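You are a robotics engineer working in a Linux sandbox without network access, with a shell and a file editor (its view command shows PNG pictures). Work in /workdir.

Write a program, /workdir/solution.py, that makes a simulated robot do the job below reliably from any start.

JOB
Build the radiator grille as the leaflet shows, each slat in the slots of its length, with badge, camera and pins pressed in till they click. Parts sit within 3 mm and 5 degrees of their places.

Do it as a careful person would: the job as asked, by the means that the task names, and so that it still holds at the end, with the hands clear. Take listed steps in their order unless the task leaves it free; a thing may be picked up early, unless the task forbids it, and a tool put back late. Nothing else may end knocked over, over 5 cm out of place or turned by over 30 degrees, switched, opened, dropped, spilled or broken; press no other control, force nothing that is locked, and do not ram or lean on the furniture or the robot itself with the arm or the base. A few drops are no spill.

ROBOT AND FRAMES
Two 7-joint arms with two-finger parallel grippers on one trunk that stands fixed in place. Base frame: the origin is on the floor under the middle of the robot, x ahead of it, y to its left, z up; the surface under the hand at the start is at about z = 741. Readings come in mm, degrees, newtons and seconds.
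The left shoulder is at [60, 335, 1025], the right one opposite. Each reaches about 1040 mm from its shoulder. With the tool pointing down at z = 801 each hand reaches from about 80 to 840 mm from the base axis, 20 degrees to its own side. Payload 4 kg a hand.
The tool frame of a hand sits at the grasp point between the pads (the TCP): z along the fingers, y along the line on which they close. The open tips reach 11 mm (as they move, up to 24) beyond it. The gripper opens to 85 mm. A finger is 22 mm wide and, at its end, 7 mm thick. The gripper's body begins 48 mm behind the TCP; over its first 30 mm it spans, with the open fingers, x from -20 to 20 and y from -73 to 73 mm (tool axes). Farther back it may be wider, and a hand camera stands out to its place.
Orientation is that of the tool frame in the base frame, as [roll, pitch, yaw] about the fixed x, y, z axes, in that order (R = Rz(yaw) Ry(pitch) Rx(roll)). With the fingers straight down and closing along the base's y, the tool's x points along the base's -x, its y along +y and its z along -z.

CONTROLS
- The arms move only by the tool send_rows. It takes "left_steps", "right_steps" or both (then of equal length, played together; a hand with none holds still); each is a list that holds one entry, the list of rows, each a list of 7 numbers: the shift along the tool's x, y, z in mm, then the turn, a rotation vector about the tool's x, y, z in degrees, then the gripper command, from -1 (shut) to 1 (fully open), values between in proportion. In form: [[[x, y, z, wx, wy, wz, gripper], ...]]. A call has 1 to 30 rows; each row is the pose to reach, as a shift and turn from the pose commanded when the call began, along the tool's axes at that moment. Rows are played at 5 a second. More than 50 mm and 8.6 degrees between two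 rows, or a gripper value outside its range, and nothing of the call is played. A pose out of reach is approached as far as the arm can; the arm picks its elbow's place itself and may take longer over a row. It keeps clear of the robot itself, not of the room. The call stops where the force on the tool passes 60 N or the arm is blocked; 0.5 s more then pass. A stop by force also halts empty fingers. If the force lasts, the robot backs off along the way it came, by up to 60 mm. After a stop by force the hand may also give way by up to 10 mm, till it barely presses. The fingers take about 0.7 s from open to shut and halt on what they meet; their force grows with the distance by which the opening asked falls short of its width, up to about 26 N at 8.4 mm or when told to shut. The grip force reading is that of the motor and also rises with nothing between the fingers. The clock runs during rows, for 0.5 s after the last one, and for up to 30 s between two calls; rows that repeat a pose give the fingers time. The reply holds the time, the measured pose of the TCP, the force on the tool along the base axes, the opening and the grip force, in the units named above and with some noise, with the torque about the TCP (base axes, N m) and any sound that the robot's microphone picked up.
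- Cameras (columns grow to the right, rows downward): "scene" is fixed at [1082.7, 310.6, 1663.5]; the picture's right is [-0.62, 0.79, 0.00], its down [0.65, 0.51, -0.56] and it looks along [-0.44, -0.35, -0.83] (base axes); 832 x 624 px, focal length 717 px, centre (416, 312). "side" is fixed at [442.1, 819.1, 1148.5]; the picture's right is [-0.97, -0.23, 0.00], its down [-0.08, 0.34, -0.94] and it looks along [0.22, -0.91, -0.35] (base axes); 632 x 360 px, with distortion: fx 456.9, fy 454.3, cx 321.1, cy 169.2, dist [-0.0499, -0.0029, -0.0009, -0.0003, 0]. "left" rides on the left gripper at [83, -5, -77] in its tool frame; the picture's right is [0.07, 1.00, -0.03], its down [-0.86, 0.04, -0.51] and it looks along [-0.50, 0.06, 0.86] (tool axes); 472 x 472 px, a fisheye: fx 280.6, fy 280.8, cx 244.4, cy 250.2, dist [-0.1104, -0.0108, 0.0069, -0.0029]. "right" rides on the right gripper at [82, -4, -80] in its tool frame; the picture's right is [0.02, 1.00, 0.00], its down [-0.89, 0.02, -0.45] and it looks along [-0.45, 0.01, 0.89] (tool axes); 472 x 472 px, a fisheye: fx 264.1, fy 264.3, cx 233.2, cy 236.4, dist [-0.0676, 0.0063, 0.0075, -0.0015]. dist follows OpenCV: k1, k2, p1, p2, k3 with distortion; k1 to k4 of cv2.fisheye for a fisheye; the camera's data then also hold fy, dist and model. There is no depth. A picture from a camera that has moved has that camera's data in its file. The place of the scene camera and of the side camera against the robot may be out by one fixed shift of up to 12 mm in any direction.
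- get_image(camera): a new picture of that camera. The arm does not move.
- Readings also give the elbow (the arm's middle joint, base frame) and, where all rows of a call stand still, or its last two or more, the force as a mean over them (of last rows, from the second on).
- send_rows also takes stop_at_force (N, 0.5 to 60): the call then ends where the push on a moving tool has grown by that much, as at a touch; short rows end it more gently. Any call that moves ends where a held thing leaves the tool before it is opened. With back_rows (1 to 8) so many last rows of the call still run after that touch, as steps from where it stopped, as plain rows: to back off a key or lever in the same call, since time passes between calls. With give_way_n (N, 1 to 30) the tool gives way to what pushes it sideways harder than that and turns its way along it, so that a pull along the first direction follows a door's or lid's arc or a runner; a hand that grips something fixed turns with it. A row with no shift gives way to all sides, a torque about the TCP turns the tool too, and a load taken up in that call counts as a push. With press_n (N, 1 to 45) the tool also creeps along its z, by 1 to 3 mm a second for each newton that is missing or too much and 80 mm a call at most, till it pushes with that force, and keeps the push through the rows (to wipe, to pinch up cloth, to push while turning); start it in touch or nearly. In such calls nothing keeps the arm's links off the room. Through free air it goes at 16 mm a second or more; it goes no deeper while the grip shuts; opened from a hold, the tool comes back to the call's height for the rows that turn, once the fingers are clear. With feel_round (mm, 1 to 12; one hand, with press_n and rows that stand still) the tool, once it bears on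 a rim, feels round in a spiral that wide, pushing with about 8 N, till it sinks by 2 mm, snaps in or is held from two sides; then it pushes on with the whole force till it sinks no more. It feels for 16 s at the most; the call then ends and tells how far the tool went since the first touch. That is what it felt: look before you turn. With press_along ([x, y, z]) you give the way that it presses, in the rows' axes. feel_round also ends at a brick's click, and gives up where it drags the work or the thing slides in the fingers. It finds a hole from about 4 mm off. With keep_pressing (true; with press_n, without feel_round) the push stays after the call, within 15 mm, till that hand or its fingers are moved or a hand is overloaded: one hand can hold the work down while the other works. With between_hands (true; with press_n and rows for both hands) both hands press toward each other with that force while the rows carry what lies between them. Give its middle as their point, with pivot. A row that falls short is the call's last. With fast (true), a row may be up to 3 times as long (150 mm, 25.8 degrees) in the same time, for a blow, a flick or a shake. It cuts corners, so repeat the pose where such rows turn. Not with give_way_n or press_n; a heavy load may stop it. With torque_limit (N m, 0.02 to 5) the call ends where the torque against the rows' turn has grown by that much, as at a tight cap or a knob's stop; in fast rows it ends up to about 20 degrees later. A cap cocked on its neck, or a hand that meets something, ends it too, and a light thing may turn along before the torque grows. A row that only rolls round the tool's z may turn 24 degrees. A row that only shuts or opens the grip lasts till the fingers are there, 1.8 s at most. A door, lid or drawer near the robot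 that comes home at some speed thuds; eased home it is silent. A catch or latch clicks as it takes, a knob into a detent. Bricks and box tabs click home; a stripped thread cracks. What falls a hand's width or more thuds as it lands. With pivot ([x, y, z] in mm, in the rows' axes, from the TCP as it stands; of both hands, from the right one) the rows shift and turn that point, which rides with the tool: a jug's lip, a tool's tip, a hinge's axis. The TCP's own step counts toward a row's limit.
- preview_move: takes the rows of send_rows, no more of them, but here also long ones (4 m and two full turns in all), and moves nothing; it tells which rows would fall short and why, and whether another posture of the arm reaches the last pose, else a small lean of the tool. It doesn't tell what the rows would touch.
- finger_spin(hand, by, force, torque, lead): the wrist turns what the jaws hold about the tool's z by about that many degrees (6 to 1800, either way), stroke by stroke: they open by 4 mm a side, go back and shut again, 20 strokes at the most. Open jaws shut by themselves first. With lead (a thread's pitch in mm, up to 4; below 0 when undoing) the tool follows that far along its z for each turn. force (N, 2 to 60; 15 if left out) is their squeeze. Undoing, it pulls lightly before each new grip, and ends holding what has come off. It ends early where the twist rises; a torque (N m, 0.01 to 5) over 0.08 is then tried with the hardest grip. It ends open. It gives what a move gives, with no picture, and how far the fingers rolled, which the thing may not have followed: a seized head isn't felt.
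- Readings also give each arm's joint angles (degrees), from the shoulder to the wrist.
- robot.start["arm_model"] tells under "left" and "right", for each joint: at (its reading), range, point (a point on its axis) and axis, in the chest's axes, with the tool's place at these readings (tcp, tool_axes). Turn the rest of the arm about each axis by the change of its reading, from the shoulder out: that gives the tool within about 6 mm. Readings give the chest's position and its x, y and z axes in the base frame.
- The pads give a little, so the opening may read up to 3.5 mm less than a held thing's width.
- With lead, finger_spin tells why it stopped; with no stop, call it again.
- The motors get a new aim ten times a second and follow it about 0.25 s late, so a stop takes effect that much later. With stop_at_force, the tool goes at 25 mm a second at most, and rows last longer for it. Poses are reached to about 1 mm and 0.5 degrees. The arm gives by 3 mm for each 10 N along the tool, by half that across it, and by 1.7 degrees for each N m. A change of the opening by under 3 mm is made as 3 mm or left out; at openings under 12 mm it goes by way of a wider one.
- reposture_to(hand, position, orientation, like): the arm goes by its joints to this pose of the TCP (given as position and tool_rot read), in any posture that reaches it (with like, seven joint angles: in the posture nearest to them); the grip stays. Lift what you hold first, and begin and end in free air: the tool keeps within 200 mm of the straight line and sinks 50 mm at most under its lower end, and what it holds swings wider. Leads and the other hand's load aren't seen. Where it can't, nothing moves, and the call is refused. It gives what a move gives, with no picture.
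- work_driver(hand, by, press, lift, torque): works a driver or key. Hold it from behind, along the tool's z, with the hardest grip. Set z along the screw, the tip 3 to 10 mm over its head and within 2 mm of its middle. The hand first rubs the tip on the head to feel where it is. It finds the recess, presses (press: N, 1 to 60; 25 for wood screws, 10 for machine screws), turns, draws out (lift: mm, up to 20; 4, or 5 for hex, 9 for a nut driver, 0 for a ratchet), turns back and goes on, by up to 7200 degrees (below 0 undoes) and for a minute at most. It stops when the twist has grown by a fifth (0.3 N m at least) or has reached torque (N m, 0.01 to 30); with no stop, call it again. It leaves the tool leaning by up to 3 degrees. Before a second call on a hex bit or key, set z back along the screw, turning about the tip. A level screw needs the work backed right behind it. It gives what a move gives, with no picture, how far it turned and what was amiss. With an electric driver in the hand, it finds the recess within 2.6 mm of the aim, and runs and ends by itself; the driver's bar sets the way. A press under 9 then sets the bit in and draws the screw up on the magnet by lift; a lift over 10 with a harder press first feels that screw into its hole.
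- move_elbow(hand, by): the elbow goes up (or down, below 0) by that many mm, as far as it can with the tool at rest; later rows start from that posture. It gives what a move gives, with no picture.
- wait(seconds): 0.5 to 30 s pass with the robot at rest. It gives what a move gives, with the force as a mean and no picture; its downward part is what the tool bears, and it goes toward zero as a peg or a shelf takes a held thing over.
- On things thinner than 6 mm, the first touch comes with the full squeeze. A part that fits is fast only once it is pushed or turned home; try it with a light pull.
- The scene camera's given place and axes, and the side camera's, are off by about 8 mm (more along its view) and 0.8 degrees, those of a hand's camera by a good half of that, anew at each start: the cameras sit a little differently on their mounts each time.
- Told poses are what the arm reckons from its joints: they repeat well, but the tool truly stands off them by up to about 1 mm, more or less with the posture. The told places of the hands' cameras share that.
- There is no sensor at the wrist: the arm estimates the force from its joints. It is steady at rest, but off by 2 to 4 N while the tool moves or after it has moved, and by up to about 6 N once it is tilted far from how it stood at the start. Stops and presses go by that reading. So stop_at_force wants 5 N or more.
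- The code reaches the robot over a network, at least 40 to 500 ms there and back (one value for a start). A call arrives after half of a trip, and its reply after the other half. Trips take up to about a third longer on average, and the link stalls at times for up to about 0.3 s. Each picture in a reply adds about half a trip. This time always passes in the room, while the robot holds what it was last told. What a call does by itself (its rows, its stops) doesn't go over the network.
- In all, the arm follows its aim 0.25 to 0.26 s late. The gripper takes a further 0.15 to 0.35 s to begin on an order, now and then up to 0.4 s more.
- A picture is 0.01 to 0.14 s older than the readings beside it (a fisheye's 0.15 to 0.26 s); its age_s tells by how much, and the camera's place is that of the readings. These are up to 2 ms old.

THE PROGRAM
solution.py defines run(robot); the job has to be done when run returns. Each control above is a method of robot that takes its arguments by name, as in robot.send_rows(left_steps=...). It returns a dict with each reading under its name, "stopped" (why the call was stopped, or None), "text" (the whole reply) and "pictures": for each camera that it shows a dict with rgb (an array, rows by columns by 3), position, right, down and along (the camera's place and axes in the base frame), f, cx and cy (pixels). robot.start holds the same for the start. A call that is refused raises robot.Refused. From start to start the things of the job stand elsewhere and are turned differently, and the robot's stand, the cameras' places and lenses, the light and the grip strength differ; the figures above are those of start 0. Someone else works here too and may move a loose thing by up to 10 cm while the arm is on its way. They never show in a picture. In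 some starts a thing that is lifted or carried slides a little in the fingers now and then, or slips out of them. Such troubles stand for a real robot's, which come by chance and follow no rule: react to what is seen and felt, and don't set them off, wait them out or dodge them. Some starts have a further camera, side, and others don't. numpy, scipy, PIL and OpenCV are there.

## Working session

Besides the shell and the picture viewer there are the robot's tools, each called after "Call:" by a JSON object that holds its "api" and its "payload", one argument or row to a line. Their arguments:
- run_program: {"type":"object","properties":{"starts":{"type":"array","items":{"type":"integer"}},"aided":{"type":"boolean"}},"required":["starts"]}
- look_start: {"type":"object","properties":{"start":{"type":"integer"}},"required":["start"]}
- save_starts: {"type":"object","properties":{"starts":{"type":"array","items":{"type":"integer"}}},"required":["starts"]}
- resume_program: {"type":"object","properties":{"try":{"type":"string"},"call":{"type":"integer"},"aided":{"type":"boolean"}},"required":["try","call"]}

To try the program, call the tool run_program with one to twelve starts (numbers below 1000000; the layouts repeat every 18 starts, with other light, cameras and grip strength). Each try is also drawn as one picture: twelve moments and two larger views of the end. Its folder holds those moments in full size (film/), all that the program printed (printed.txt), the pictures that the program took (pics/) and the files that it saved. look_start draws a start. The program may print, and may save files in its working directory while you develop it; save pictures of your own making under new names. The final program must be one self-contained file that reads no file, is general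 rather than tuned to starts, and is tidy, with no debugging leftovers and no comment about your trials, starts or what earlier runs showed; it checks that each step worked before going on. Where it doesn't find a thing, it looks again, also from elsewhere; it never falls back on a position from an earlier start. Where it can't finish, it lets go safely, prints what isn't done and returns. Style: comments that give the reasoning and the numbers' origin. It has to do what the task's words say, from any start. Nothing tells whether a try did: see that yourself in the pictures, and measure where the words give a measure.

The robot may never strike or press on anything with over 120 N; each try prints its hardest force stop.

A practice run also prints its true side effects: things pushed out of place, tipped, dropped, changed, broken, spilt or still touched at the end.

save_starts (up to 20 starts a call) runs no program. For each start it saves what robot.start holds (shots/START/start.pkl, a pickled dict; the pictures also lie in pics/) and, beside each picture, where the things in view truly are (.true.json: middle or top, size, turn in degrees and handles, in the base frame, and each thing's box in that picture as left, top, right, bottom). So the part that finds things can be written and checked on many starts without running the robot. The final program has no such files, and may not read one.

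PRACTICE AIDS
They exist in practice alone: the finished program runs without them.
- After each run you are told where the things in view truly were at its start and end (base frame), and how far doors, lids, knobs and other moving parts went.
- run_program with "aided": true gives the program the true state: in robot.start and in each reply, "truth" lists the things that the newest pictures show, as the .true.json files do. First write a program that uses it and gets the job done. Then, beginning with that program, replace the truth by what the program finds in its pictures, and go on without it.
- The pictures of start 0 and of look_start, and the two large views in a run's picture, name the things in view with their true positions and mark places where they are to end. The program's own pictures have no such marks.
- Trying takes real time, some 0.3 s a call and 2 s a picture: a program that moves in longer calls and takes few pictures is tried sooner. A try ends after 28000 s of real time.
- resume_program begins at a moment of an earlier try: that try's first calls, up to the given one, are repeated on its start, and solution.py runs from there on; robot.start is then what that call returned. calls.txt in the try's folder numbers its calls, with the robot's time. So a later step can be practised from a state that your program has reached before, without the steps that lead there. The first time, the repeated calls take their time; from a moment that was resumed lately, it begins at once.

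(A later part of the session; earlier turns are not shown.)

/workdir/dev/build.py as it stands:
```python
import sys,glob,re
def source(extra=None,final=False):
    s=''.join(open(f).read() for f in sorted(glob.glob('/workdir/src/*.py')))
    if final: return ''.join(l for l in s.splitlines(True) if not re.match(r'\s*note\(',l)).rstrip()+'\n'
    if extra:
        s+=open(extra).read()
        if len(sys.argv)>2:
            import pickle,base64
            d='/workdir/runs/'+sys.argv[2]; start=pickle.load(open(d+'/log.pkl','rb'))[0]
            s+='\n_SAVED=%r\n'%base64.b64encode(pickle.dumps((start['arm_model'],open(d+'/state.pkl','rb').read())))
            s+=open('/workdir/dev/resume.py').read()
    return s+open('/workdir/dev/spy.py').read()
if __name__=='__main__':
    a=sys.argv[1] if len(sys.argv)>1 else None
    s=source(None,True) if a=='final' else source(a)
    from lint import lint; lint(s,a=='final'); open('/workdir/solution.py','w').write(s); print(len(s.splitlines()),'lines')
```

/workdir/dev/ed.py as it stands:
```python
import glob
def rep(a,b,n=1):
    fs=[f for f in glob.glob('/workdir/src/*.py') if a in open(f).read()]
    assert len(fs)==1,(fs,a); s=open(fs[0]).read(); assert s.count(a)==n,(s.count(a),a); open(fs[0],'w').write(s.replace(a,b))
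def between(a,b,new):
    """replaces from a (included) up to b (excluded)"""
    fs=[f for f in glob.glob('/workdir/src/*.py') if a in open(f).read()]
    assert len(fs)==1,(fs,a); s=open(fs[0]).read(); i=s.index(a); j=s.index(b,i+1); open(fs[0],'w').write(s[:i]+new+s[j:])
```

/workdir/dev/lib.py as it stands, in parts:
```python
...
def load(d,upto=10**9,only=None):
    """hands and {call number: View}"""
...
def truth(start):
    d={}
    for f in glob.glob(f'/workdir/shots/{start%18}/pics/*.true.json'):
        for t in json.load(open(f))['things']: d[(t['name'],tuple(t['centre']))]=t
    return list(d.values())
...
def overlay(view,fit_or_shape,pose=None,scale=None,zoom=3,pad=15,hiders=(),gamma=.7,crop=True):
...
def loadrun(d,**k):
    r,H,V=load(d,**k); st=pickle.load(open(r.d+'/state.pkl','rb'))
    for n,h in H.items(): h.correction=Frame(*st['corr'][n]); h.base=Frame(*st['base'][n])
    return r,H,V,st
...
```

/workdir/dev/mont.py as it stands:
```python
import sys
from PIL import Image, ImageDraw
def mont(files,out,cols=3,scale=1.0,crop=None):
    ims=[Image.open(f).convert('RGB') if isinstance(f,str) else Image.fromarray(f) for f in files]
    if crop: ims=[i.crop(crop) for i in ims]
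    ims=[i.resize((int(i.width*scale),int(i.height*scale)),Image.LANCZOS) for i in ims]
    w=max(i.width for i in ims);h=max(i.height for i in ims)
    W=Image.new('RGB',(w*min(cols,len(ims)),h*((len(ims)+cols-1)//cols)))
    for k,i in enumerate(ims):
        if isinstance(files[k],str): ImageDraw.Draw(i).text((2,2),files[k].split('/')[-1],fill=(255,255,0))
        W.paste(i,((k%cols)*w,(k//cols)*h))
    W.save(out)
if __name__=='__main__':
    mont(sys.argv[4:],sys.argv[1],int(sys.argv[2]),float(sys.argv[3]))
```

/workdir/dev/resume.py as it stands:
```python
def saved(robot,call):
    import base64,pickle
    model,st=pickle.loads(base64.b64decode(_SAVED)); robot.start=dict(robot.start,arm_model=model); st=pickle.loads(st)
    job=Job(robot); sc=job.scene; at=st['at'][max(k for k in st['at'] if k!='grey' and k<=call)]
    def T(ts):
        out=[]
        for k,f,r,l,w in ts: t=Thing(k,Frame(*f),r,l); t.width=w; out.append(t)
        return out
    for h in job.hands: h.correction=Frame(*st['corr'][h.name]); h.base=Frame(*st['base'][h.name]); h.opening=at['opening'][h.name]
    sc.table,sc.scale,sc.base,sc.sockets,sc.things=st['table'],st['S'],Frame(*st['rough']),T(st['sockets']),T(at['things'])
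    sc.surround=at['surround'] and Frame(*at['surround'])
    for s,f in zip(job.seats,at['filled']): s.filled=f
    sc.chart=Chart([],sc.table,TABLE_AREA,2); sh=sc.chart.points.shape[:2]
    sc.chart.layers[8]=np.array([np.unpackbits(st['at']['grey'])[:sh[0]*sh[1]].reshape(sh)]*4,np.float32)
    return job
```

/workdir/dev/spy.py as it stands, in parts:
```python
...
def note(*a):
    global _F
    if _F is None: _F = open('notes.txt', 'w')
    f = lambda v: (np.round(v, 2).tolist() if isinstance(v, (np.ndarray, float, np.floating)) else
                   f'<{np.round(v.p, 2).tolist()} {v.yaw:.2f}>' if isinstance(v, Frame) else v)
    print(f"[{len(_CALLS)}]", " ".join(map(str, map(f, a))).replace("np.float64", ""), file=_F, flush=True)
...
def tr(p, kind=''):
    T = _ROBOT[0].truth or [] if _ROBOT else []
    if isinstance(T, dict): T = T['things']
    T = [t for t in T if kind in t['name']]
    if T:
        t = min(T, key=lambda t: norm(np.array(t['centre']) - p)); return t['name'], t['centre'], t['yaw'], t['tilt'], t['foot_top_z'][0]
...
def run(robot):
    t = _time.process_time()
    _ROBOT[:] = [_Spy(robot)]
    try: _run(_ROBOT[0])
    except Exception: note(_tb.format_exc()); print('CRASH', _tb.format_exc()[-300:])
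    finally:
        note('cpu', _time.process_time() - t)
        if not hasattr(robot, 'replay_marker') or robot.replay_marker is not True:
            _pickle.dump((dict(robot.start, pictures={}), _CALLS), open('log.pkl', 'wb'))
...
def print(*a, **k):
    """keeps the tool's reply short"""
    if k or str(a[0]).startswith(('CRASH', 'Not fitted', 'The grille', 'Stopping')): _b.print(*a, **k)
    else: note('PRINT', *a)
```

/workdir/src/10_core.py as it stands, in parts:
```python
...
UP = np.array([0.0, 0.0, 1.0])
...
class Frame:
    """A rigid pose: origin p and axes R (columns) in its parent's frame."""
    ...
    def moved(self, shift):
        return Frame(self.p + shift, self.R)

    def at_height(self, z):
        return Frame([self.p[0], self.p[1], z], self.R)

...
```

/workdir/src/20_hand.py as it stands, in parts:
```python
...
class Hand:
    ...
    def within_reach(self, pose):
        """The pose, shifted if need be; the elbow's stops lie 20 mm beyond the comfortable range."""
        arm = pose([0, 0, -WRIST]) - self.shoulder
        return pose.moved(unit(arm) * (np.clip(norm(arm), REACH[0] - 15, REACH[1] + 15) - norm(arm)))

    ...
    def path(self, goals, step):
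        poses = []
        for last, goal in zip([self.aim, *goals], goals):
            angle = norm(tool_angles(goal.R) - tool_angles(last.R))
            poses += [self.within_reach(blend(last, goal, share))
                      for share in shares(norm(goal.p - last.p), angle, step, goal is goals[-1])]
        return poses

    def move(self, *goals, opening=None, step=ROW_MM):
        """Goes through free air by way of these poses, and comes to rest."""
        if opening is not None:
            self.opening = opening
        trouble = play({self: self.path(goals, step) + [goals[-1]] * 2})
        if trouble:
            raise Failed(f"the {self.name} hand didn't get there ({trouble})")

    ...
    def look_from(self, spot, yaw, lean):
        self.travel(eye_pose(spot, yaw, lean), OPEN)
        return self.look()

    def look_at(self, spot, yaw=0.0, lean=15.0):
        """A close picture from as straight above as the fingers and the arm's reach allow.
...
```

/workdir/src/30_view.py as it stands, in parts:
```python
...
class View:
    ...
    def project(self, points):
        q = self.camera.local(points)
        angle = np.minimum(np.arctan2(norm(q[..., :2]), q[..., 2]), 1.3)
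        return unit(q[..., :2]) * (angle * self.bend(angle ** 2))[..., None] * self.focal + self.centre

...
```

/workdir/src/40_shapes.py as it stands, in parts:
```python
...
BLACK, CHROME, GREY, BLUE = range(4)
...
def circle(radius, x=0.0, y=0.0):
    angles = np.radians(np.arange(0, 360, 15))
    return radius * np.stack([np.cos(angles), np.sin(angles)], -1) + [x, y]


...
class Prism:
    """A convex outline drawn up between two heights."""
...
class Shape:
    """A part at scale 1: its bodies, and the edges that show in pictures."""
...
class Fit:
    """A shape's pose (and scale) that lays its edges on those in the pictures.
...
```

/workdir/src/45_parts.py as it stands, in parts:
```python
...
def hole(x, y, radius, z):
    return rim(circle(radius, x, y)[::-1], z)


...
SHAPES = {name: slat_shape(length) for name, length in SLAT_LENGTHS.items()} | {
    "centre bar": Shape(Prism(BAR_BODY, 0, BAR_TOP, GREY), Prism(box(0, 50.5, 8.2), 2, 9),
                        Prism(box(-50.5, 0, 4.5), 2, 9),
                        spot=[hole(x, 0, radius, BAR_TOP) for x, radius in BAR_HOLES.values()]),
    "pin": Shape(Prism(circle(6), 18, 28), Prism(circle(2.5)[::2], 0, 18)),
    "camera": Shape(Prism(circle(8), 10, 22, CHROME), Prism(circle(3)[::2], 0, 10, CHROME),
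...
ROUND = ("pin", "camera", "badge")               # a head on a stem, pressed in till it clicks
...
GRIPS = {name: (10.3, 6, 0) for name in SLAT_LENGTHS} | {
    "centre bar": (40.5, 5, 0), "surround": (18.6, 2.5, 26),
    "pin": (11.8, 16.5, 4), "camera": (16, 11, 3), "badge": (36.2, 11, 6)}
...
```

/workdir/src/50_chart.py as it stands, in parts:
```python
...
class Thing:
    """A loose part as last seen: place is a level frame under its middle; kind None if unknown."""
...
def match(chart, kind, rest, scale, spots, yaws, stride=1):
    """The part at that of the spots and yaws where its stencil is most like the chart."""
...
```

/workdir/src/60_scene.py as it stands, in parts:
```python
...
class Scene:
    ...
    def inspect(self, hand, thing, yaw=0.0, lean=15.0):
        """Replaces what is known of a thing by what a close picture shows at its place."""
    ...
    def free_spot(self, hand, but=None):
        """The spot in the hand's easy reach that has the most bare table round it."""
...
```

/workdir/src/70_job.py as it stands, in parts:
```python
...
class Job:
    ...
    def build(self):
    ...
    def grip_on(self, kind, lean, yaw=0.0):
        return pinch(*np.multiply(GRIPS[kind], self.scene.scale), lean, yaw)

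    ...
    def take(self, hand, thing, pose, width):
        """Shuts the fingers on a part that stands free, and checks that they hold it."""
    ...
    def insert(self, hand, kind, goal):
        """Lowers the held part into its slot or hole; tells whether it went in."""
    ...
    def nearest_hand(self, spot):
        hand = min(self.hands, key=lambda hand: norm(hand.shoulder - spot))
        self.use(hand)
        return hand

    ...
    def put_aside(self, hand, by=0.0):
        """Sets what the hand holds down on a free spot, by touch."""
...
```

Call:
{"api": "run_program", "payload": {
  "starts": [0,1,2,6,11],
  "aided": true
}}

```text
start 0: the program ran to its end; ended at 1096 s after 452 calls; force stops 0; side effects: none; picture: runs/019_start0/film.png
truly, at the start (base frame, mm): longest slat middle [782.0, 264.0, 753.0], turned -96.0 degrees; longest slat middle [634.0, 164.0, 753.0], turned -84.0 degrees; long slat middle [706.0, -600.0, 753.0], turned -119.0 degrees; long slat middle [508.0, 107.0, 753.0], turned -101.0 degrees; medium slat middle [592.0, -390.0, 753.0], turned 70.0 degrees; medium slat middle [475.0, -497.0, 753.0], turned 77.0 degrees; short slat middle [568.0, -466.0, 753.0], turned 70.0 degrees; short slat middle [723.0, 351.0, 753.0], turned 75.0 degrees; shortest slat middle [646.0, 104.0, 753.0], turned 70.0 degrees; shortest slat middle [429.0, -393.0, 753.0], turned 97.0 degrees; centre bar middle [632.0, 267.0, 751.0], turned -94.0 degrees; grille surround middle [501.0, -119.0, 747.0], turned -90.0 degrees; ring badge middle [737.0, 178.0, 756.0], turned -96.0 degrees; front camera middle [731.0, 123.0, 758.0], turned -96.0 degrees; push pin middle [680.0, -391.0, 761.0], turned -96.0 degrees; push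 pin middle [677.0, -423.0, 761.0], turned -96.0 degrees
truly, at the end (base frame, mm): longest slat middle [679.0, -177.0, 768.0], turned -96.0 degrees; longest slat middle [687.0, -96.0, 768.0], turned -95.0 degrees; long slat middle [679.0, -203.0, 768.0], turned -96.0 degrees; long slat middle [693.0, -71.0, 768.0], turned -96.0 degrees; medium slat middle [699.0, -47.0, 768.0], turned 84.0 degrees; medium slat middle [681.0, -229.0, 768.0], turned 84.0 degrees; short slat middle [684.0, -254.0, 768.0], turned 84.0 degrees; short slat middle [707.0, -22.0, 768.0], turned 84.0 degrees; shortest slat middle [715.0, 2.0, 768.0], turned 84.0 degrees; shortest slat middle [687.0, -279.0, 768.0], turned 84.0 degrees; centre bar middle [680.0, -137.0, 765.0], turned -96.0 degrees; grille surround middle [679.0, -136.0, 771.0], turned -96.0 degrees; ring badge middle [694.0, -138.0, 774.0], turned -96.0 degrees; front camera middle [655.0, -134.0, 776.0], turned -96.0 degrees; push pin middle [737.0, -142.0, 773.0], turned -96.0 degrees; push pin middle [648.0, -52.0, 773.0], turned -96.0 degrees
The grille is built.

start 1: the program ran to its end; ended at 1262 s after 499 calls; force stops 1, the hardest at 62 N; side effects: none; picture: runs/019_start1/film.png
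truly, at the start (base frame, mm): longest slat middle [467.0, 258.0, 759.0], turned 73.0 degrees; longest slat middle [499.0, 344.0, 759.0], turned 111.0 degrees; long slat middle [799.0, 353.0, 759.0], turned 142.0 degrees; long slat middle [614.0, 249.0, 759.0], turned 115.0 degrees; medium slat middle [629.0, -245.0, 759.0], turned 95.0 degrees; medium slat middle [515.0, -278.0, 759.0], turned 77.0 degrees; short slat middle [631.0, -286.0, 759.0], turned 82.0 degrees; short slat middle [665.0, -454.0, 759.0], turned 70.0 degrees; shortest slat middle [537.0, -370.0, 759.0], turned -80.0 degrees; shortest slat middle [593.0, 465.0, 759.0], turned -119.0 degrees; centre bar middle [514.0, 411.0, 757.0], turned -97.0 degrees; grille surround middle [527.0, -11.0, 753.0], turned -95.0 degrees; ring badge middle [688.0, 333.0, 763.0], turned -85.0 degrees; front camera middle [694.0, 272.0, 765.0], turned -85.0 degrees; push pin middle [738.0, -234.0, 768.0], turned -85.0 degrees; push pin middle [741.0, -269.0, 768.0], turned -85.0 degrees
truly, at the end (base frame, mm): longest slat middle [689.0, 54.0, 776.0], turned 95.0 degrees; longest slat middle [697.0, -33.0, 776.0], turned 95.0 degrees; long slat middle [704.0, -60.0, 776.0], turned 95.0 degrees; long slat middle [691.0, 82.0, 776.0], turned 95.0 degrees; medium slat middle [692.0, 109.0, 776.0], turned 95.0 degrees; medium slat middle [710.0, -87.0, 776.0], turned 95.0 degrees; short slat middle [695.0, 137.0, 776.0], turned 95.0 degrees; short slat middle [717.0, -114.0, 776.0], turned 95.0 degrees; shortest slat middle [726.0, -141.0, 776.0], turned -85.0 degrees; shortest slat middle [699.0, 165.0, 776.0], turned -85.0 degrees; centre bar middle [690.0, 11.0, 773.0], turned -85.0 degrees; grille surround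 middle [690.0, 10.0, 779.0], turned -85.0 degrees; ring badge middle [706.0, 12.0, 782.0], turned -85.0 degrees; front camera middle [662.0, 8.0, 784.0], turned -85.0 degrees; push pin middle [752.0, 16.0, 781.0], turned -84.0 degrees; push pin middle [640.0, 95.0, 781.0], turned -77.0 degrees
The grille is built.

start 2: the program ran to its end; ended at 1291 s after 587 calls; force stops 0; side effects: none; picture: runs/019_start2/film.png
truly, at the start (base frame, mm): longest slat middle [608.0, 323.0, 761.0], turned -65.0 degrees; longest slat middle [685.0, -258.0, 761.0], turned -94.0 degrees; long slat middle [599.0, 243.0, 761.0], turned -83.0 degrees; long slat middle [497.0, -356.0, 761.0], turned -71.0 degrees; medium slat middle [523.0, -449.0, 761.0], turned 111.0 degrees; medium slat middle [653.0, -334.0, 761.0], turned 72.0 degrees; short slat middle [648.0, 388.0, 761.0], turned 62.0 degrees; short slat middle [578.0, 206.0, 761.0], turned 89.0 degrees; shortest slat middle [456.0, 181.0, 761.0], turned 103.0 degrees; shortest slat middle [818.0, -484.0, 761.0], turned 115.0 degrees; centre bar middle [513.0, 346.0, 758.0], turned -98.0 degrees; grille surround middle [524.0, -40.0, 755.0], turned -99.0 degrees; ring badge middle [713.0, 261.0, 764.0], turned -89.0 degrees; front camera middle [714.0, 205.0, 766.0], turned -89.0 degrees; push pin middle [722.0, -311.0, 769.0], turned -89.0 degrees; push pin middle [722.0, -343.0, 769.0], turned -89.0 degrees
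truly, at the end (base frame, mm): longest slat middle [695.0, -18.0, 776.0], turned -89.0 degrees; longest slat middle [696.0, -99.0, 776.0], turned -89.0 degrees; long slat middle [698.0, 8.0, 776.0], turned -89.0 degrees; long slat middle [700.0, -125.0, 776.0], turned -89.0 degrees; medium slat middle [704.0, -150.0, 776.0], turned 91.0 degrees; medium slat middle [702.0, 33.0, 776.0], turned 91.0 degrees; short slat middle [710.0, -175.0, 776.0], turned 91.0 degrees; short slat middle [706.0, 58.0, 776.0], turned 91.0 degrees; shortest slat middle [711.0, 84.0, 776.0], turned 91.0 degrees; shortest slat middle [716.0, -200.0, 776.0], turned 91.0 degrees; centre bar middle [692.0, -58.0, 773.0], turned -89.0 degrees; grille surround middle [692.0, -59.0, 779.0], turned -89.0 degrees; ring badge middle [713.0, 261.0, 764.0], turned -89.0 degrees; front camera middle [506.0, 280.0, 760.0], turned -92.0 degrees; push pin middle [750.0, -58.0, 781.0], turned -89.0 degrees; push pin middle [651.0, 22.0, 781.0], turned -89.0 degrees
Stopping: the camera couldn't be fitted.
Not fitted: camera, badge

start 6: the program ran to its end; ended at 1562 s after 602 calls; force stops 0; side effects: none; picture: runs/019_start6/film.png
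truly, at the start (base frame, mm): longest slat middle [648.0, 175.0, 760.0], turned 70.0 degrees; longest slat middle [504.0, -375.0, 760.0], turned 82.0 degrees; long slat middle [592.0, 108.0, 760.0], turned 75.0 degrees; long slat middle [428.0, -481.0, 760.0], turned -82.0 degrees; medium slat middle [854.0, 307.0, 760.0], turned -101.0 degrees; medium slat middle [593.0, -601.0, 760.0], turned 110.0 degrees; short slat middle [584.0, 241.0, 760.0], turned -92.0 degrees; short slat middle [861.0, 200.0, 760.0], turned 75.0 degrees; shortest slat middle [558.0, -500.0, 760.0], turned -132.0 degrees; shortest slat middle [549.0, -427.0, 760.0], turned 80.0 degrees; centre bar middle [625.0, 302.0, 757.0], turned -76.0 degrees; grille surround middle [517.0, -124.0, 753.0], turned -94.0 degrees; ring badge middle [741.0, 190.0, 763.0], turned -96.0 degrees; front camera middle [734.0, 128.0, 766.0], turned -96.0 degrees; push pin middle [678.0, -374.0, 769.0], turned -96.0 degrees; push pin middle [674.0, -410.0, 769.0], turned -96.0 degrees
truly, at the end (base frame, mm): longest slat middle [687.0, -83.0, 777.0], turned 84.0 degrees; longest slat middle [677.0, -173.0, 777.0], turned 84.0 degrees; long slat middle [694.0, -55.0, 777.0], turned 84.0 degrees; long slat middle [678.0, -201.0, 777.0], turned -97.0 degrees; medium slat middle [702.0, -27.0, 777.0], turned -96.0 degrees; medium slat middle [679.0, -230.0, 777.0], turned 84.0 degrees; short slat middle [711.0, 0.0, 777.0], turned -96.0 degrees; short slat middle [682.0, -258.0, 777.0], turned 84.0 degrees; shortest slat middle [684.0, -287.0, 777.0], turned -96.0 degrees; shortest slat middle [720.0, 27.0, 777.0], turned 84.0 degrees; centre bar middle [679.0, -128.0, 774.0], turned -96.0 degrees; grille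 surround middle [678.0, -128.0, 780.0], turned -96.0 degrees; ring badge middle [542.0, 274.0, 757.0], turned -68.0 degrees; front camera middle [651.0, -125.0, 786.0], turned -97.0 degrees; push pin middle [743.0, -134.0, 782.0], turned -96.0 degrees; push pin middle [645.0, -32.0, 782.0], turned -96.0 degrees
Stopping: the badge couldn't be fitted.
Not fitted: badge

start 11: the program ran to its end; ended at 1103 s after 512 calls; force stops 1, the hardest at 60 N; side effects: none; picture: runs/019_start11/film.png
truly, at the start (base frame, mm): longest slat middle [570.0, 173.0, 762.0], turned -97.0 degrees; longest slat middle [543.0, -370.0, 762.0], turned -91.0 degrees; long slat middle [569.0, 217.0, 762.0], turned -109.0 degrees; long slat middle [772.0, 371.0, 762.0], turned -72.0 degrees; medium slat middle [779.0, -519.0, 762.0], turned -108.0 degrees; medium slat middle [728.0, 325.0, 762.0], turned -71.0 degrees; short slat middle [564.0, -452.0, 762.0], turned 121.0 degrees; short slat middle [522.0, -414.0, 762.0], turned -107.0 degrees; shortest slat middle [530.0, -317.0, 762.0], turned 86.0 degrees; shortest slat middle [851.0, 267.0, 762.0], turned -64.0 degrees; centre bar middle [605.0, 357.0, 759.0], turned -105.0 degrees; grille surround middle [521.0, -76.0, 755.0], turned -96.0 degrees; ring badge middle [729.0, 241.0, 766.0], turned -92.0 degrees; front camera middle [727.0, 177.0, 768.0], turned -92.0 degrees; push pin middle [705.0, -324.0, 771.0], turned -92.0 degrees; push pin middle [703.0, -362.0, 771.0], turned -92.0 degrees
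truly, at the end (base frame, mm): longest slat middle [695.0, -33.0, 779.0], turned -93.0 degrees; longest slat middle [690.0, -127.0, 779.0], turned -93.0 degrees; long slat middle [699.0, -5.0, 779.0], turned -92.0 degrees; long slat middle [692.0, -156.0, 779.0], turned -92.0 degrees; medium slat middle [705.0, 24.0, 779.0], turned -92.0 degrees; medium slat middle [696.0, -186.0, 779.0], turned -93.0 degrees; short slat middle [700.0, -214.0, 779.0], turned 87.0 degrees; short slat middle [712.0, 52.0, 779.0], turned -92.0 degrees; shortest slat middle [706.0, -244.0, 779.0], turned 87.0 degrees; shortest slat middle [720.0, 82.0, 779.0], turned -92.0 degrees; centre bar middle [688.0, -80.0, 776.0], turned -92.0 degrees; grille surround middle [688.0, -80.0, 783.0], turned -92.0 degrees; ring badge middle [729.0, 241.0, 766.0], turned -92.0 degrees; front camera middle [523.0, 277.0, 761.0], turned -90.0 degrees; push pin middle [755.0, -83.0, 785.0], turned -93.0 degrees; push pin middle [647.0, 15.0, 785.0], turned -92.0 degrees
Stopping: the camera couldn't be fitted.
Not fitted: camera, badge
```

```bash
cd /workdir && for s in 0 1 2 6 11; do echo "== $s"; grep -E "PRINT|FELT|LOST|changes|FETCH|HANDOVER|force on the tool|passed" runs/019_start$s/notes.txt | grep -v "not yet" | cut -c1-170; done; echo; for s in 2 6; do sed -n '/CHECKPOINT 17/,$p' runs/019_start$s/notes.txt | grep -v ": touch"| head -$((s*3+4)) | cut -c1-200; done
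```

```text
== 0
[170] FELT [-0.86, -0.95, 3.04]
== 1
[183] PRINT medium slat: a part slipped out of the fingers.
[187] changes []
[187] LOST medium slat ('medium slat', [518.0, -278.0, 759.0], 77.0, 0, 747.0)
[438]   reply stopped in row 8 (right hand): the force on the tool passed its limit at 62 N (the readings are from after the stop) {'heard': 'snap'}
== 2
[109] PRINT longest slat: from close by the part looks different; trying again.
[114] PRINT longest slat: from close by the part looks different; trying again.
[119] PRINT longest slat: from close by the part looks different; trying again.
[124] PRINT longest slat: from close by the part looks different; trying again.
[129] PRINT longest slat: the part has been moved; trying again.
[250] FELT [-2.26, 0.76, -0.89]
[422] PRINT camera: from close by the part looks different; trying again.
[432] FETCH [-0.02, -0.16, 14.66] 16.3
[444] FETCH [0.0, -0.16, 0.3] 16.3
[456] FETCH [0.17, -0.47, 0.2] 16.3
[468] FETCH [0.43, 0.43, -0.19] 16.3
[480] FETCH [0.35, 0.03, -0.29] 16.3
[495] FETCH [-0.25, 0.34, 0.3] 16.3
[507] FETCH [0.04, 0.28, 0.3] 16.3
[519] FETCH [-0.36, -0.27, -0.1] 16.3
[531] FETCH [0.14, 0.26, 0.6] 16.3
[543] FETCH [-0.37, -0.81, 0.11] 16.3
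[555] FETCH [-0.54, -0.61, 0.1] 16.3
[567] FETCH [0.14, 0.07, -0.39] 16.3
== 6
[420] PRINT badge: from close by the part looks different; trying again.
[430] FETCH [0.18, -0.6, 16.35] 40.9
[442] FETCH [0.0, -0.1, 0.05] 41.2
[454] FETCH [0.15, -0.1, 0.45] 40.9
[467] FETCH [-0.45, -0.2, 0.05] 41.2
[479] FETCH [0.1, -0.2, 0.55] 41.2
[492] FETCH [0.5, 0.05, 0.45] 40.9
[505] FETCH [-0.05, 0.3, 0.75] 41.2
[518] FETCH [0.35, 0.35, 0.25] 41.2
[531] FETCH [0.0, -0.1, 0.15] 41.2
[544] FETCH [0.1, -0.15, 0.35] 40.3
[556] FETCH [-0.1, -0.05, 0.15] 41.2
[568] FETCH [-0.35, 0.1, -0.05] 41.2
[581] FETCH [-0.2, -0.1, 0.25] 40.9
== 11
[181] PRINT medium slat: from close by the part looks different; trying again.
[186] PRINT medium slat: from close by the part looks different; trying again.
[191] PRINT medium slat: from close by the part looks different; trying again.
[196] PRINT medium slat: from close by the part looks different; trying again.
[376]   reply stopped in row 5 (right hand): the force on the tool passed its limit at 60 N (the readings are from after the stop) {'heard': 'snap'}
[446] PRINT camera: from close by the part looks different; trying again.
[456] FETCH [-0.04, -0.27, 17.33] 18.9

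[417] CHECKPOINT 17
[420] SIGHT camera left 15 <[-0.66, 0.27, -0.0] -0.00> 0.66
[422] fit [(0.5), (0.5)]
[422] INSPECT camera <[714.44, 203.91, 754.66] 0.89> -> camera (0, 0) <[713.67, 204.52, 754.66] 0.89> 1.0 ('front camera', [714.0, 205.0, 766.0], -89.0, 0, 755.0)
[422] PRINT camera: from close by the part looks different; trying again.
[428] fit [(0.48), (0.48)]
[428] INSPECT camera <[713.67, 204.52, 754.66] 0.89> -> camera (0, 0) <[713.52, 204.56, 754.66] 0.89> 1.0 ('front camera', [714.0, 205.0, 766.0], -89.0, 0, 755.0)
[432] FETCH [-0.02, -0.16, 14.66] 16.3
[439] INSPECT None <[506.0, 280.0, 749.61] 0.00> -> None (0, 0) <[504.98, 278.21, 749.61] 35.92> 0 ('front camera', [506.0, 279.0, 760.0], -90.0, 0, 749.0)
[441] INSPECT None <[504.98, 278.21, 749.61] 35.92> -> None (0, 0) <[505.2, 278.06, 749.61] 39.64> 0 ('front camera', [506.0, 279.0, 760.0], -90.0, 0, 749.0)
[394] CHECKPOINT 17
[397] SIGHT camera left 15 <[-1.09, 0.4, -0.0] 0.07> 0.67
[399] fit [(0.72), (0.72)]
[399] INSPECT camera <[734.46, 126.85, 752.41] -6.48> -> camera (0, 0) <[734.45, 127.67, 752.41] -6.48> 1.0 ('front camera', [734.0, 128.0, 766.0], -96.0, 0, 753.0)
[402] grip 18.4 18.05 [0.53, -0.29, 0.27]
[405] HOLD <[-0.12, 0.07, 0.02] -0.00> 0.31 <[2.54, 0.01, -0.42] 0.00> -1.72 0.23 [574.84, -116.25, 802.62] ('front camera', [574.0, -116.0, 815.0], -96.0, 0, 803.0)
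[408] INSERT [0.49, 0.16, 0.74]
[409]   reply  {'heard': 'snap'}
[409] PUSHED [0.49, -0.24, -0.36]
[415]   reply stopped in row 20 (left hand): the arm was blocked 
[415] PRESS 0.15 [1.03, -0.65, 0.35] [-10.73, 7.0, 39.8]
[416] CHECKPOINT 18
[418] SIGHT badge left 20 <[0.05, -0.84, -0.0] -0.04> 0.73
[420] fit [(0.46), (0.46)]
[420] INSPECT badge <[741.54, 189.15, 752.41] -6.48> -> badge (0, 0) <[742.25, 189.09, 752.41] -6.48> 1.0 ('ring badge', [741.0, 190.0, 763.0], -96.0, 0, 753.0)
[420] PRINT badge: from close by the part looks different; trying again.
[426] fit [(0.48), (0.48)]
[426] INSPECT badge <[742.25, 189.09, 752.41] -6.48> -> badge (0, 0) <[741.42, 191.2, 752.41] -6.48> 1.0 ('ring badge', [741.0, 190.0, 763.0], -96.0, 0, 753.0)
[430] FETCH [0.18, -0.6, 16.35] 40.9
[437] INSPECT None <[542.0, 274.0, 746.77] 0.00> -> badge (-34, 0) <[542.0, 273.5, 746.77] -132.74> 0.8899999856948853 ('ring badge', [542.0, 274.0, 757.0], -90.0, 0, 747.0)
[439] INSPECT badge <[542.0, 273.5, 746.77] -132.74> -> badge (-34, 0) <[542.0, 273.5, 746.77] -163.08> 0.8999999761581421 ('ring badge', [542.0, 274.0, 757.0], -90.0, 0, 747.0)
[442] FETCH [0.0, -0.1, 0.05] 41.2
```

```bash
cd /workdir && grep -h -B1 -E "INSPECT (camera|badge)" runs/019_start{0,1,11}/notes.txt | grep -E "fit" | head -5; cat > /tmp/a.py <<'E'
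import sys; sys.path.insert(0,'dev')
from lib import *
ims=[]
for d,ks in (('019_start2',[(422,'camera'),(439,'camera')]),('019_start6',[(399,'camera'),(405,'camera'),(420,'badge'),(437,'badge')]),('019_start11',[(446,'camera'),(446,'badge')])):
    r,H,V,st=loadrun(d,upto=ks[-1][0],only=[k for k,_ in ks]); S=st['S']
    for k,kind in ks:
        v=V[k]; T=v.truth['things'] if isinstance(v.truth,dict) else v.truth; t=next(t for t in T if kind in t['name']); 
        P=Frame([*t['centre'][:2],t['foot_top_z'][0]]); f=Fit([v],SHAPES[kind],P,S,(1,1)); print(k,kind,np.round(np.array(t['size'])/S,1),f.pose.p-P.p,round(f.score,2))
        im=overlay(v,SHAPES[kind],f.pose,S,zoom=4,crop=False,gamma=.9); u,w=(v.project(P.p+14*UP)*4).astype(int); ims.append(im[w-150:w+150,u-150:u+150])
Image.fromarray(np.vstack([np.hstack(ims[:4]),np.hstack(ims[4:])])).save('v/a.png')
E
python /tmp/a.py
```

```text
[396] fit [(0.6), (0.6)]
[417] fit [(0.6), (0.6)]
[444] fit [(0.66), (0.66)]
[465] fit [(0.6), (0.6)]
[446] fit [(0.52), (0.52)]
[0] PRINT 422 camera [15.8, 15.8, 21.8] [-0.25, -0.33, -0.0] 0.5
[0] PRINT 439 camera [15.8, 15.8, 21.8] [-0.52, -0.2, -0.0] 0.48
[0] PRINT 399 camera [16.0, 16.0, 22.2] [0.39, -0.22, -0.0] 0.66
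[0] PRINT 405 camera [16.0, 16.0, 22.2] [0.08, -0.27, -0.0] 0.4
[0] PRINT 420 badge [36.4, 36.4, 18.6] [0.31, -0.21, 0.0] 0.36
[0] PRINT 437 badge [36.4, 36.4, 18.6] [-0.12, 0.54, 0.0] 0.56
[0] PRINT 446 camera [16.4, 16.4, 22.4] [-1.09, -0.54, -0.0] 0.48
[0] PRINT 446 badge [36.2, 36.2, 18.1] [-0.85, 0.53, 0.0] 0.4
```

View /workdir/v/a.png

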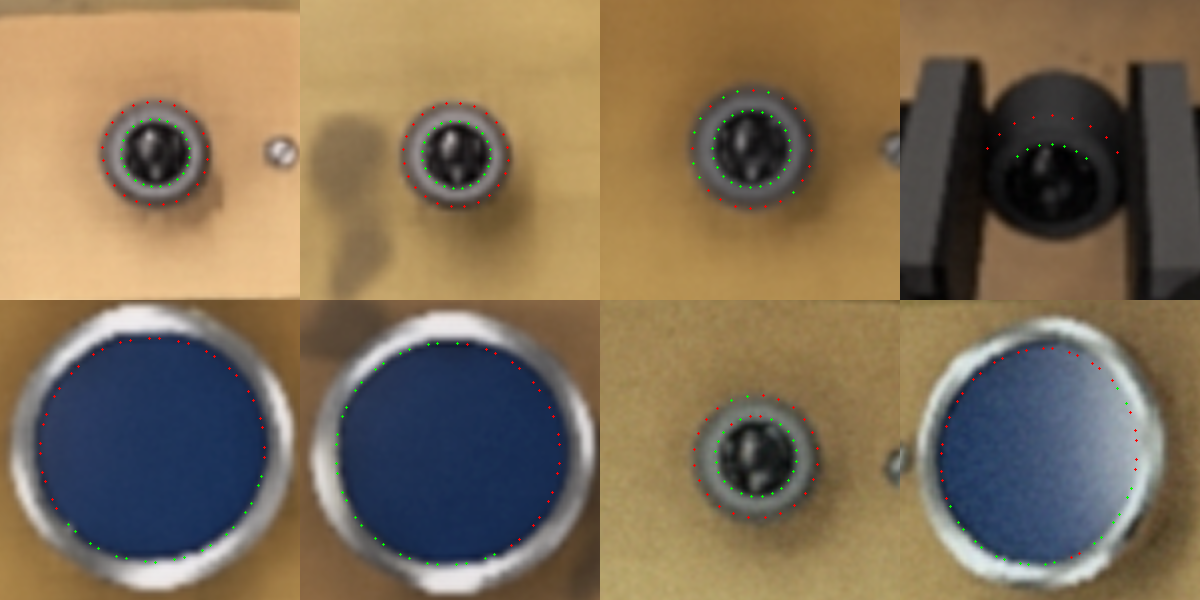

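```bash
cd /workdir
python - <<'E'
import sys; sys.path.insert(0,'/workdir/dev')
from ed import *
between('''    "camera": Shape(Prism(circle(8)''','''}
ROUND''','''    "camera": Shape(Prism(circle(8), 10, 22, GREY), Prism(circle(3)[::2], 0, 10, GREY),
                    spot=[hole(0, 0, 5.1, 22)]),
    "badge": Shape(Prism(circle(18), 10, 17, CHROME), Prism(circle(15), 17, 18, BLUE),
                   Prism(circle(3)[::2], 0, 10, CHROME), spot=[hole(0, 0, 15.6, 17.5)]),
''')
E
python /tmp/a.py | cut -c10-; grep -h "CHECKPOINT 1[127]" runs/019_start{0,11}/notes.txt
cat > dev/e4.py <<'E'
def run(robot):
    job=saved(robot,int(CALL)); sc=job.scene
    pins=sorted((t for t in sc.things if t.kind=='pin'),key=lambda t:-t.place.p[1])
    todo=[(pins[0],0),(pins[1],1),(pins[2],1),(pins[3],1),(pins[4],1)]+[(t,1) for t in sc.things if t.kind in('camera','badge')]
    for t,drop in todo:
        h=job.nearest_hand(t.place.p); t=sc.inspect(h,t); job.take(h,t,t.place*job.grip_on(t.kind,15),GRIPS[t.kind][0]*sc.scale)
        spot=sc.free_spot(h)
        if drop:
            z=h.aim.p[2]+44*sc.scale; h.move(h.aim.at_height(z)); h.move(Frame([spot[0],spot[1]-60,z],h.aim.R),step=20); h.move(h.aim.moved([0,140,0]),opening=h.gap+10,step=20)
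            sc.things.append(Thing('pin',Frame(spot),(-90,0)))
        else:
            try: job.put_aside(h)
            except Failed as e: note(e)
        h.look_at(spot); note(t.kind,spot,tr(spot,t.kind)); h.look_from(spot+[-110,0,120],0,50)
E
(echo "CALL=335"; cat dev/e4.py) > /tmp/e4.py
```

```text
 422 camera [15.8, 15.8, 21.8] [-0.35, -0.32, 0.0] 0.94
 439 camera [15.8, 15.8, 21.8] [-0.58, -0.1, 0.0] 0.91
 399 camera [16.0, 16.0, 22.2] [0.53, -0.28, -0.0] 0.77
 405 camera [16.0, 16.0, 22.2] [0.27, -0.36, -0.0] 0.89
 420 badge [36.4, 36.4, 18.6] [0.85, -0.08, -0.0] 0.8
 437 badge [36.4, 36.4, 18.6] [0.06, -0.27, -0.0] 0.88
 446 camera [16.4, 16.4, 22.4] [-1.22, -0.54, -0.0] 0.74
 446 badge [36.2, 36.2, 18.1] [-0.17, 0.63, 0.0] 0.64
[264] CHECKPOINT 11
[284] CHECKPOINT 12
[391] CHECKPOINT 17
[314] CHECKPOINT 11
[334] CHECKPOINT 12
[441] CHECKPOINT 17
```

```bash
cd /workdir && (echo "CALL=284"; cat dev/e4.py) > /tmp/e4.py && python dev/build.py /tmp/e4.py 019_start0
```

```text
1693 lines
```

Call:
{"api": "resume_program", "payload": {
  "try": "019_start0",
  "call": 284,
  "aided": true
}}

```text
start 0: the program ran to its end; ended at 694 s after 16 calls; force stops 0; side effects: none; picture: runs/020_start0/film.png
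truly, at the start (base frame, mm): longest slat middle [782.0, 264.0, 753.0], turned -96.0 degrees; longest slat middle [634.0, 164.0, 753.0], turned -84.0 degrees; long slat middle [706.0, -600.0, 753.0], turned -119.0 degrees; long slat middle [508.0, 107.0, 753.0], turned -101.0 degrees; medium slat middle [592.0, -390.0, 753.0], turned 70.0 degrees; medium slat middle [475.0, -497.0, 753.0], turned 77.0 degrees; short slat middle [568.0, -466.0, 753.0], turned 70.0 degrees; short slat middle [723.0, 351.0, 753.0], turned 75.0 degrees; shortest slat middle [646.0, 104.0, 753.0], turned 70.0 degrees; shortest slat middle [429.0, -393.0, 753.0], turned 97.0 degrees; centre bar middle [632.0, 267.0, 751.0], turned -94.0 degrees; grille surround middle [501.0, -119.0, 747.0], turned -90.0 degrees; ring badge middle [737.0, 178.0, 756.0], turned -96.0 degrees; front camera middle [731.0, 123.0, 758.0], turned -96.0 degrees; push pin middle [680.0, -391.0, 761.0], turned -96.0 degrees; push pin middle [677.0, -423.0, 761.0], turned -96.0 degrees
truly, at the end (base frame, mm): longest slat middle [679.0, -177.0, 768.0], turned -96.0 degrees; longest slat middle [687.0, -96.0, 768.0], turned -95.0 degrees; long slat middle [679.0, -203.0, 768.0], turned -96.0 degrees; long slat middle [693.0, -71.0, 768.0], turned -96.0 degrees; medium slat middle [699.0, -47.0, 768.0], turned 84.0 degrees; medium slat middle [681.0, -229.0, 768.0], turned 84.0 degrees; short slat middle [684.0, -254.0, 768.0], turned 84.0 degrees; short slat middle [707.0, -22.0, 768.0], turned 84.0 degrees; shortest slat middle [715.0, 2.0, 768.0], turned 84.0 degrees; shortest slat middle [687.0, -279.0, 768.0], turned 84.0 degrees; centre bar middle [679.0, -136.0, 765.0], turned -96.0 degrees; grille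 surround middle [680.0, -136.0, 771.0], turned -96.0 degrees; ring badge middle [737.0, 178.0, 756.0], turned -96.0 degrees; front camera middle [731.0, 123.0, 758.0], turned -96.0 degrees; push pin middle [493.0, -283.0, 755.0], turned -96.0 degrees; push pin middle [677.0, -423.0, 761.0], turned -96.0 degrees
CRASH e)(**kw)
             ~~~~~~~~~~~~~~~~~~~^^^^^^
           ~~~~~~~~~~~~^^
Refused: row 8 steps farther than a row can; nothing moved
```

```bash
cd /workdir && grep -v -E ": touch $|fit|grip|> (pin|camera|badge) .* 1.0 \(" runs/020*/notes.txt | cut -c1-220; cat > /tmp/a.py <<'E'
import sys,re; sys.path.insert(0,'dev')
from lib import *
r,H,V=load('020_start0'); ims=[[],[]]
for l in open('runs/020_start0/notes.txt'):
    m=re.match(r'\[(\d+)\] (pin|camera|badge) (\[.*?\])',l)
    if m:
        k=int(m[1]); p=np.array(eval(m[3]))
        for j,kk in enumerate((k,min(x for x in V if x>k))):
            v=V[kk]; u,w=v.project(p); ims[j].append(cv2.resize(cv2.getRectSubPix(v.rgb,(170,110),(u,w)),None,fx=2,fy=2,interpolation=cv2.INTER_CUBIC))
a=[np.vstack(x) for x in zip(*ims)]; a+=[a[0]*0]*(8-len(a))
Image.fromarray(np.vstack([np.hstack(a[:4]),np.hstack(a[4:])])).save('v/a.png')
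E
python /tmp/a.py
```

```text
[15] pin [496.0, -282.0, 741.09] ('push pin', [493.0, -283.0, 755.0], -96.0, 0, 741.0)
[16] REFUSED send_rows row 8 steps farther than a row can; nothing moved
[16] Traceback (most recent call last):
  File "solution.py", line 1683, in run
    try: _run(_ROBOT[0])
         ~~~~^^^^^^^^^^^
  File "solution.py", line 1612, in run
    h.look_at(spot); note(t.kind,spot,tr(spot,t.kind)); h.look_from(spot+[-110,0,120],0,50)
                                                        ~~~~~~~~~~~^^^^^^^^^^^^^^^^^^^^^^^^
  File "solution.py", line 264, in look_from
    self.travel(eye_pose(spot, yaw, lean), OPEN)
    ~~~~~~~~~~~^^^^^^^^^^^^^^^^^^^^^^^^^^^^^^^^^
  File "solution.py", line 206, in travel
    self.move(*way, goal.at_height(height), goal, opening=opening, step=step)
    ~~~~~~~~~^^^^^^^^^^^^^^^^^^^^^^^^^^^^^^^^^^^^^^^^^^^^^^^^^^^^^^^^^^^^^^^^
  File "solution.py", line 191, in move
    trouble = play({self: self.path(goals, step) + [goals[-1]] * 2})
  File "solution.py", line 286, in play
    reply = robot.send_rows(**steps, **options)
  File "solution.py", line 1647, in call
    try: r = getattr(s._r, name)(**kw)
             ~~~~~~~~~~~~~~~~~~~^^^^^^
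           ~~~~~~~~~~~~^^
Refused: row 8 steps farther than a row can; nothing moved

[16] cpu 0.42Traceback (most recent call last):
  File "/tmp/a.py", line 8, in <module>
    for j,kk in enumerate((k,min(x for x in V if x>k))):
                             ~~~^^^^^^^^^^^^^^^^^^^^^
ValueError: min() iterable argument is empty
```

View /workdir/v/a.png

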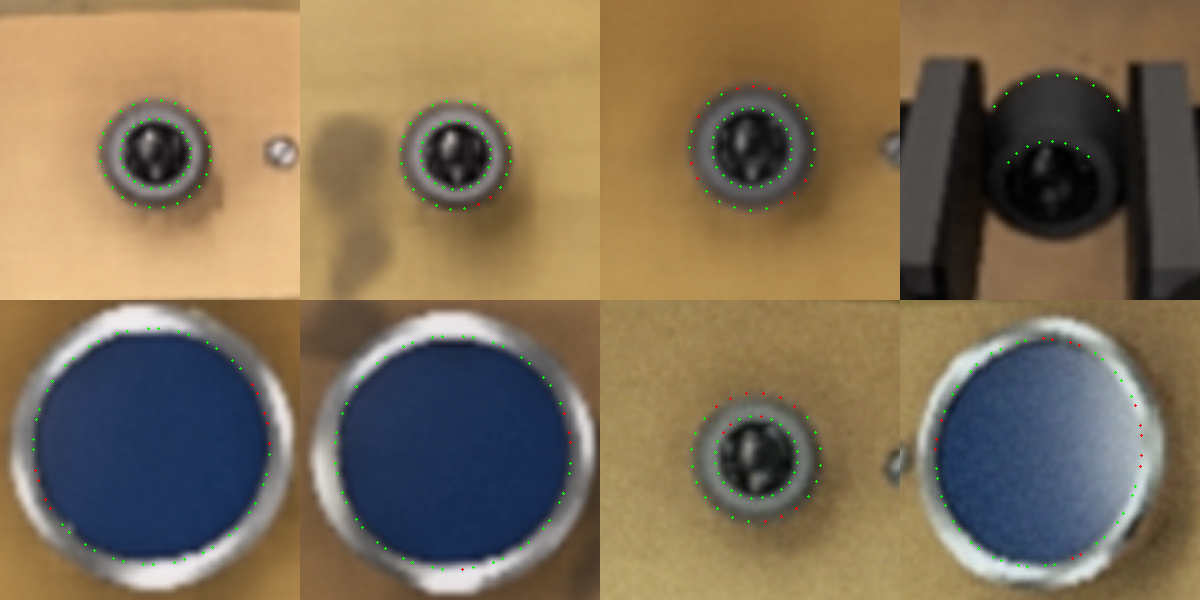

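```bash
cd /workdir && python - <<'E'
import sys; sys.path.insert(0,'/workdir/dev')
from ed import *
rep("self.path(goals, step) + [goals[-1]] * 2","self.path(goals, step) + [self.within_reach(goals[-1])] * 2")
E
sed -i 's/\[-110,0,120\],0,50/[0,-100*h.side,130],0,10/' /tmp/e4.py; sed -i "s/print('CRASH', _tb.format_exc()\[-300:\])/print('CRASH', _tb.format_exc()[-120:])/" dev/spy.py; python dev/build.py /tmp/e4.py 019_start0; sed -i 's/020_/021_/g' /tmp/a.py
```

```text
1693 lines
```

Call:
{"api": "resume_program", "payload": {
  "try": "019_start0",
  "call": 284,
  "aided": true
}}

```text
start 0: the program ran to its end; ended at 740 s after 35 calls; force stops 0; side effects: none; picture: runs/021_start0/film.png
truly, at the start (base frame, mm): longest slat middle [782.0, 264.0, 753.0], turned -96.0 degrees; longest slat middle [634.0, 164.0, 753.0], turned -84.0 degrees; long slat middle [706.0, -600.0, 753.0], turned -119.0 degrees; long slat middle [508.0, 107.0, 753.0], turned -101.0 degrees; medium slat middle [592.0, -390.0, 753.0], turned 70.0 degrees; medium slat middle [475.0, -497.0, 753.0], turned 77.0 degrees; short slat middle [568.0, -466.0, 753.0], turned 70.0 degrees; short slat middle [723.0, 351.0, 753.0], turned 75.0 degrees; shortest slat middle [646.0, 104.0, 753.0], turned 70.0 degrees; shortest slat middle [429.0, -393.0, 753.0], turned 97.0 degrees; centre bar middle [632.0, 267.0, 751.0], turned -94.0 degrees; grille surround middle [501.0, -119.0, 747.0], turned -90.0 degrees; ring badge middle [737.0, 178.0, 756.0], turned -96.0 degrees; front camera middle [731.0, 123.0, 758.0], turned -96.0 degrees; push pin middle [680.0, -391.0, 761.0], turned -96.0 degrees; push pin middle [677.0, -423.0, 761.0], turned -96.0 degrees
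truly, at the end (base frame, mm): longest slat middle [679.0, -177.0, 768.0], turned -96.0 degrees; longest slat middle [687.0, -96.0, 768.0], turned -95.0 degrees; long slat middle [679.0, -203.0, 768.0], turned -96.0 degrees; long slat middle [693.0, -71.0, 768.0], turned -96.0 degrees; medium slat middle [699.0, -47.0, 768.0], turned 84.0 degrees; medium slat middle [681.0, -229.0, 768.0], turned 84.0 degrees; short slat middle [684.0, -254.0, 768.0], turned 84.0 degrees; short slat middle [707.0, -22.0, 768.0], turned 84.0 degrees; shortest slat middle [715.0, 2.0, 768.0], turned 84.0 degrees; shortest slat middle [687.0, -279.0, 768.0], turned 84.0 degrees; centre bar middle [679.0, -136.0, 765.0], turned -96.0 degrees; grille surround middle [680.0, -136.0, 771.0], turned -96.0 degrees; ring badge middle [737.0, 178.0, 756.0], turned -96.0 degrees; front camera middle [731.0, 123.0, 758.0], turned -96.0 degrees; push pin middle [492.0, -283.0, 755.0], turned -96.0 degrees; push pin middle [504.0, -179.0, 747.0], turned 177.0 degrees
CRASH 5, in play
    raise Dropped("a part slipped out of the fingers")
<run_path>.Dropped: a part slipped out of the fingers
```

```bash
cd /workdir && grep -v -E ": touch $|fit|grip|> (pin|camera|badge) .* 1.0 \(" runs/021*/notes.txt | cut -c1-220 | head -20; python /tmp/a.py
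```

```text
[15] pin [496.0, -282.0, 741.09] ('push pin', [492.0, -283.0, 755.0], -96.0, 0, 741.0)
[27] pin [500.0, -154.0, 741.09] ('push pin', [504.0, -179.0, 747.0], 177.0, 90, 741.0)
[35]   reply stopped in row 4 (right hand): the held thing left the tool 
[35] Traceback (most recent call last):
  File "solution.py", line 1683, in run
    try: _run(_ROBOT[0])
         ~~~~^^^^^^^^^^^
  File "solution.py", line 1607, in run
    z=h.aim.p[2]+44*sc.scale; h.move(h.aim.at_height(z)); h.move(Frame([spot[0],spot[1]-60,z],h.aim.R),step=20); h.move(h.aim.moved([0,140,0]),opening=h.gap+10,step=20)
                              ~~~~~~^^^^^^^^^^^^^^^^^^^^
  File "solution.py", line 191, in move
    trouble = play({self: self.path(goals, step) + [self.within_reach(goals[-1])] * 2})
  File "solution.py", line 295, in play
    raise Dropped("a part slipped out of the fingers")
<run_path>.Dropped: a part slipped out of the fingers

[35] cpu 0.6
```

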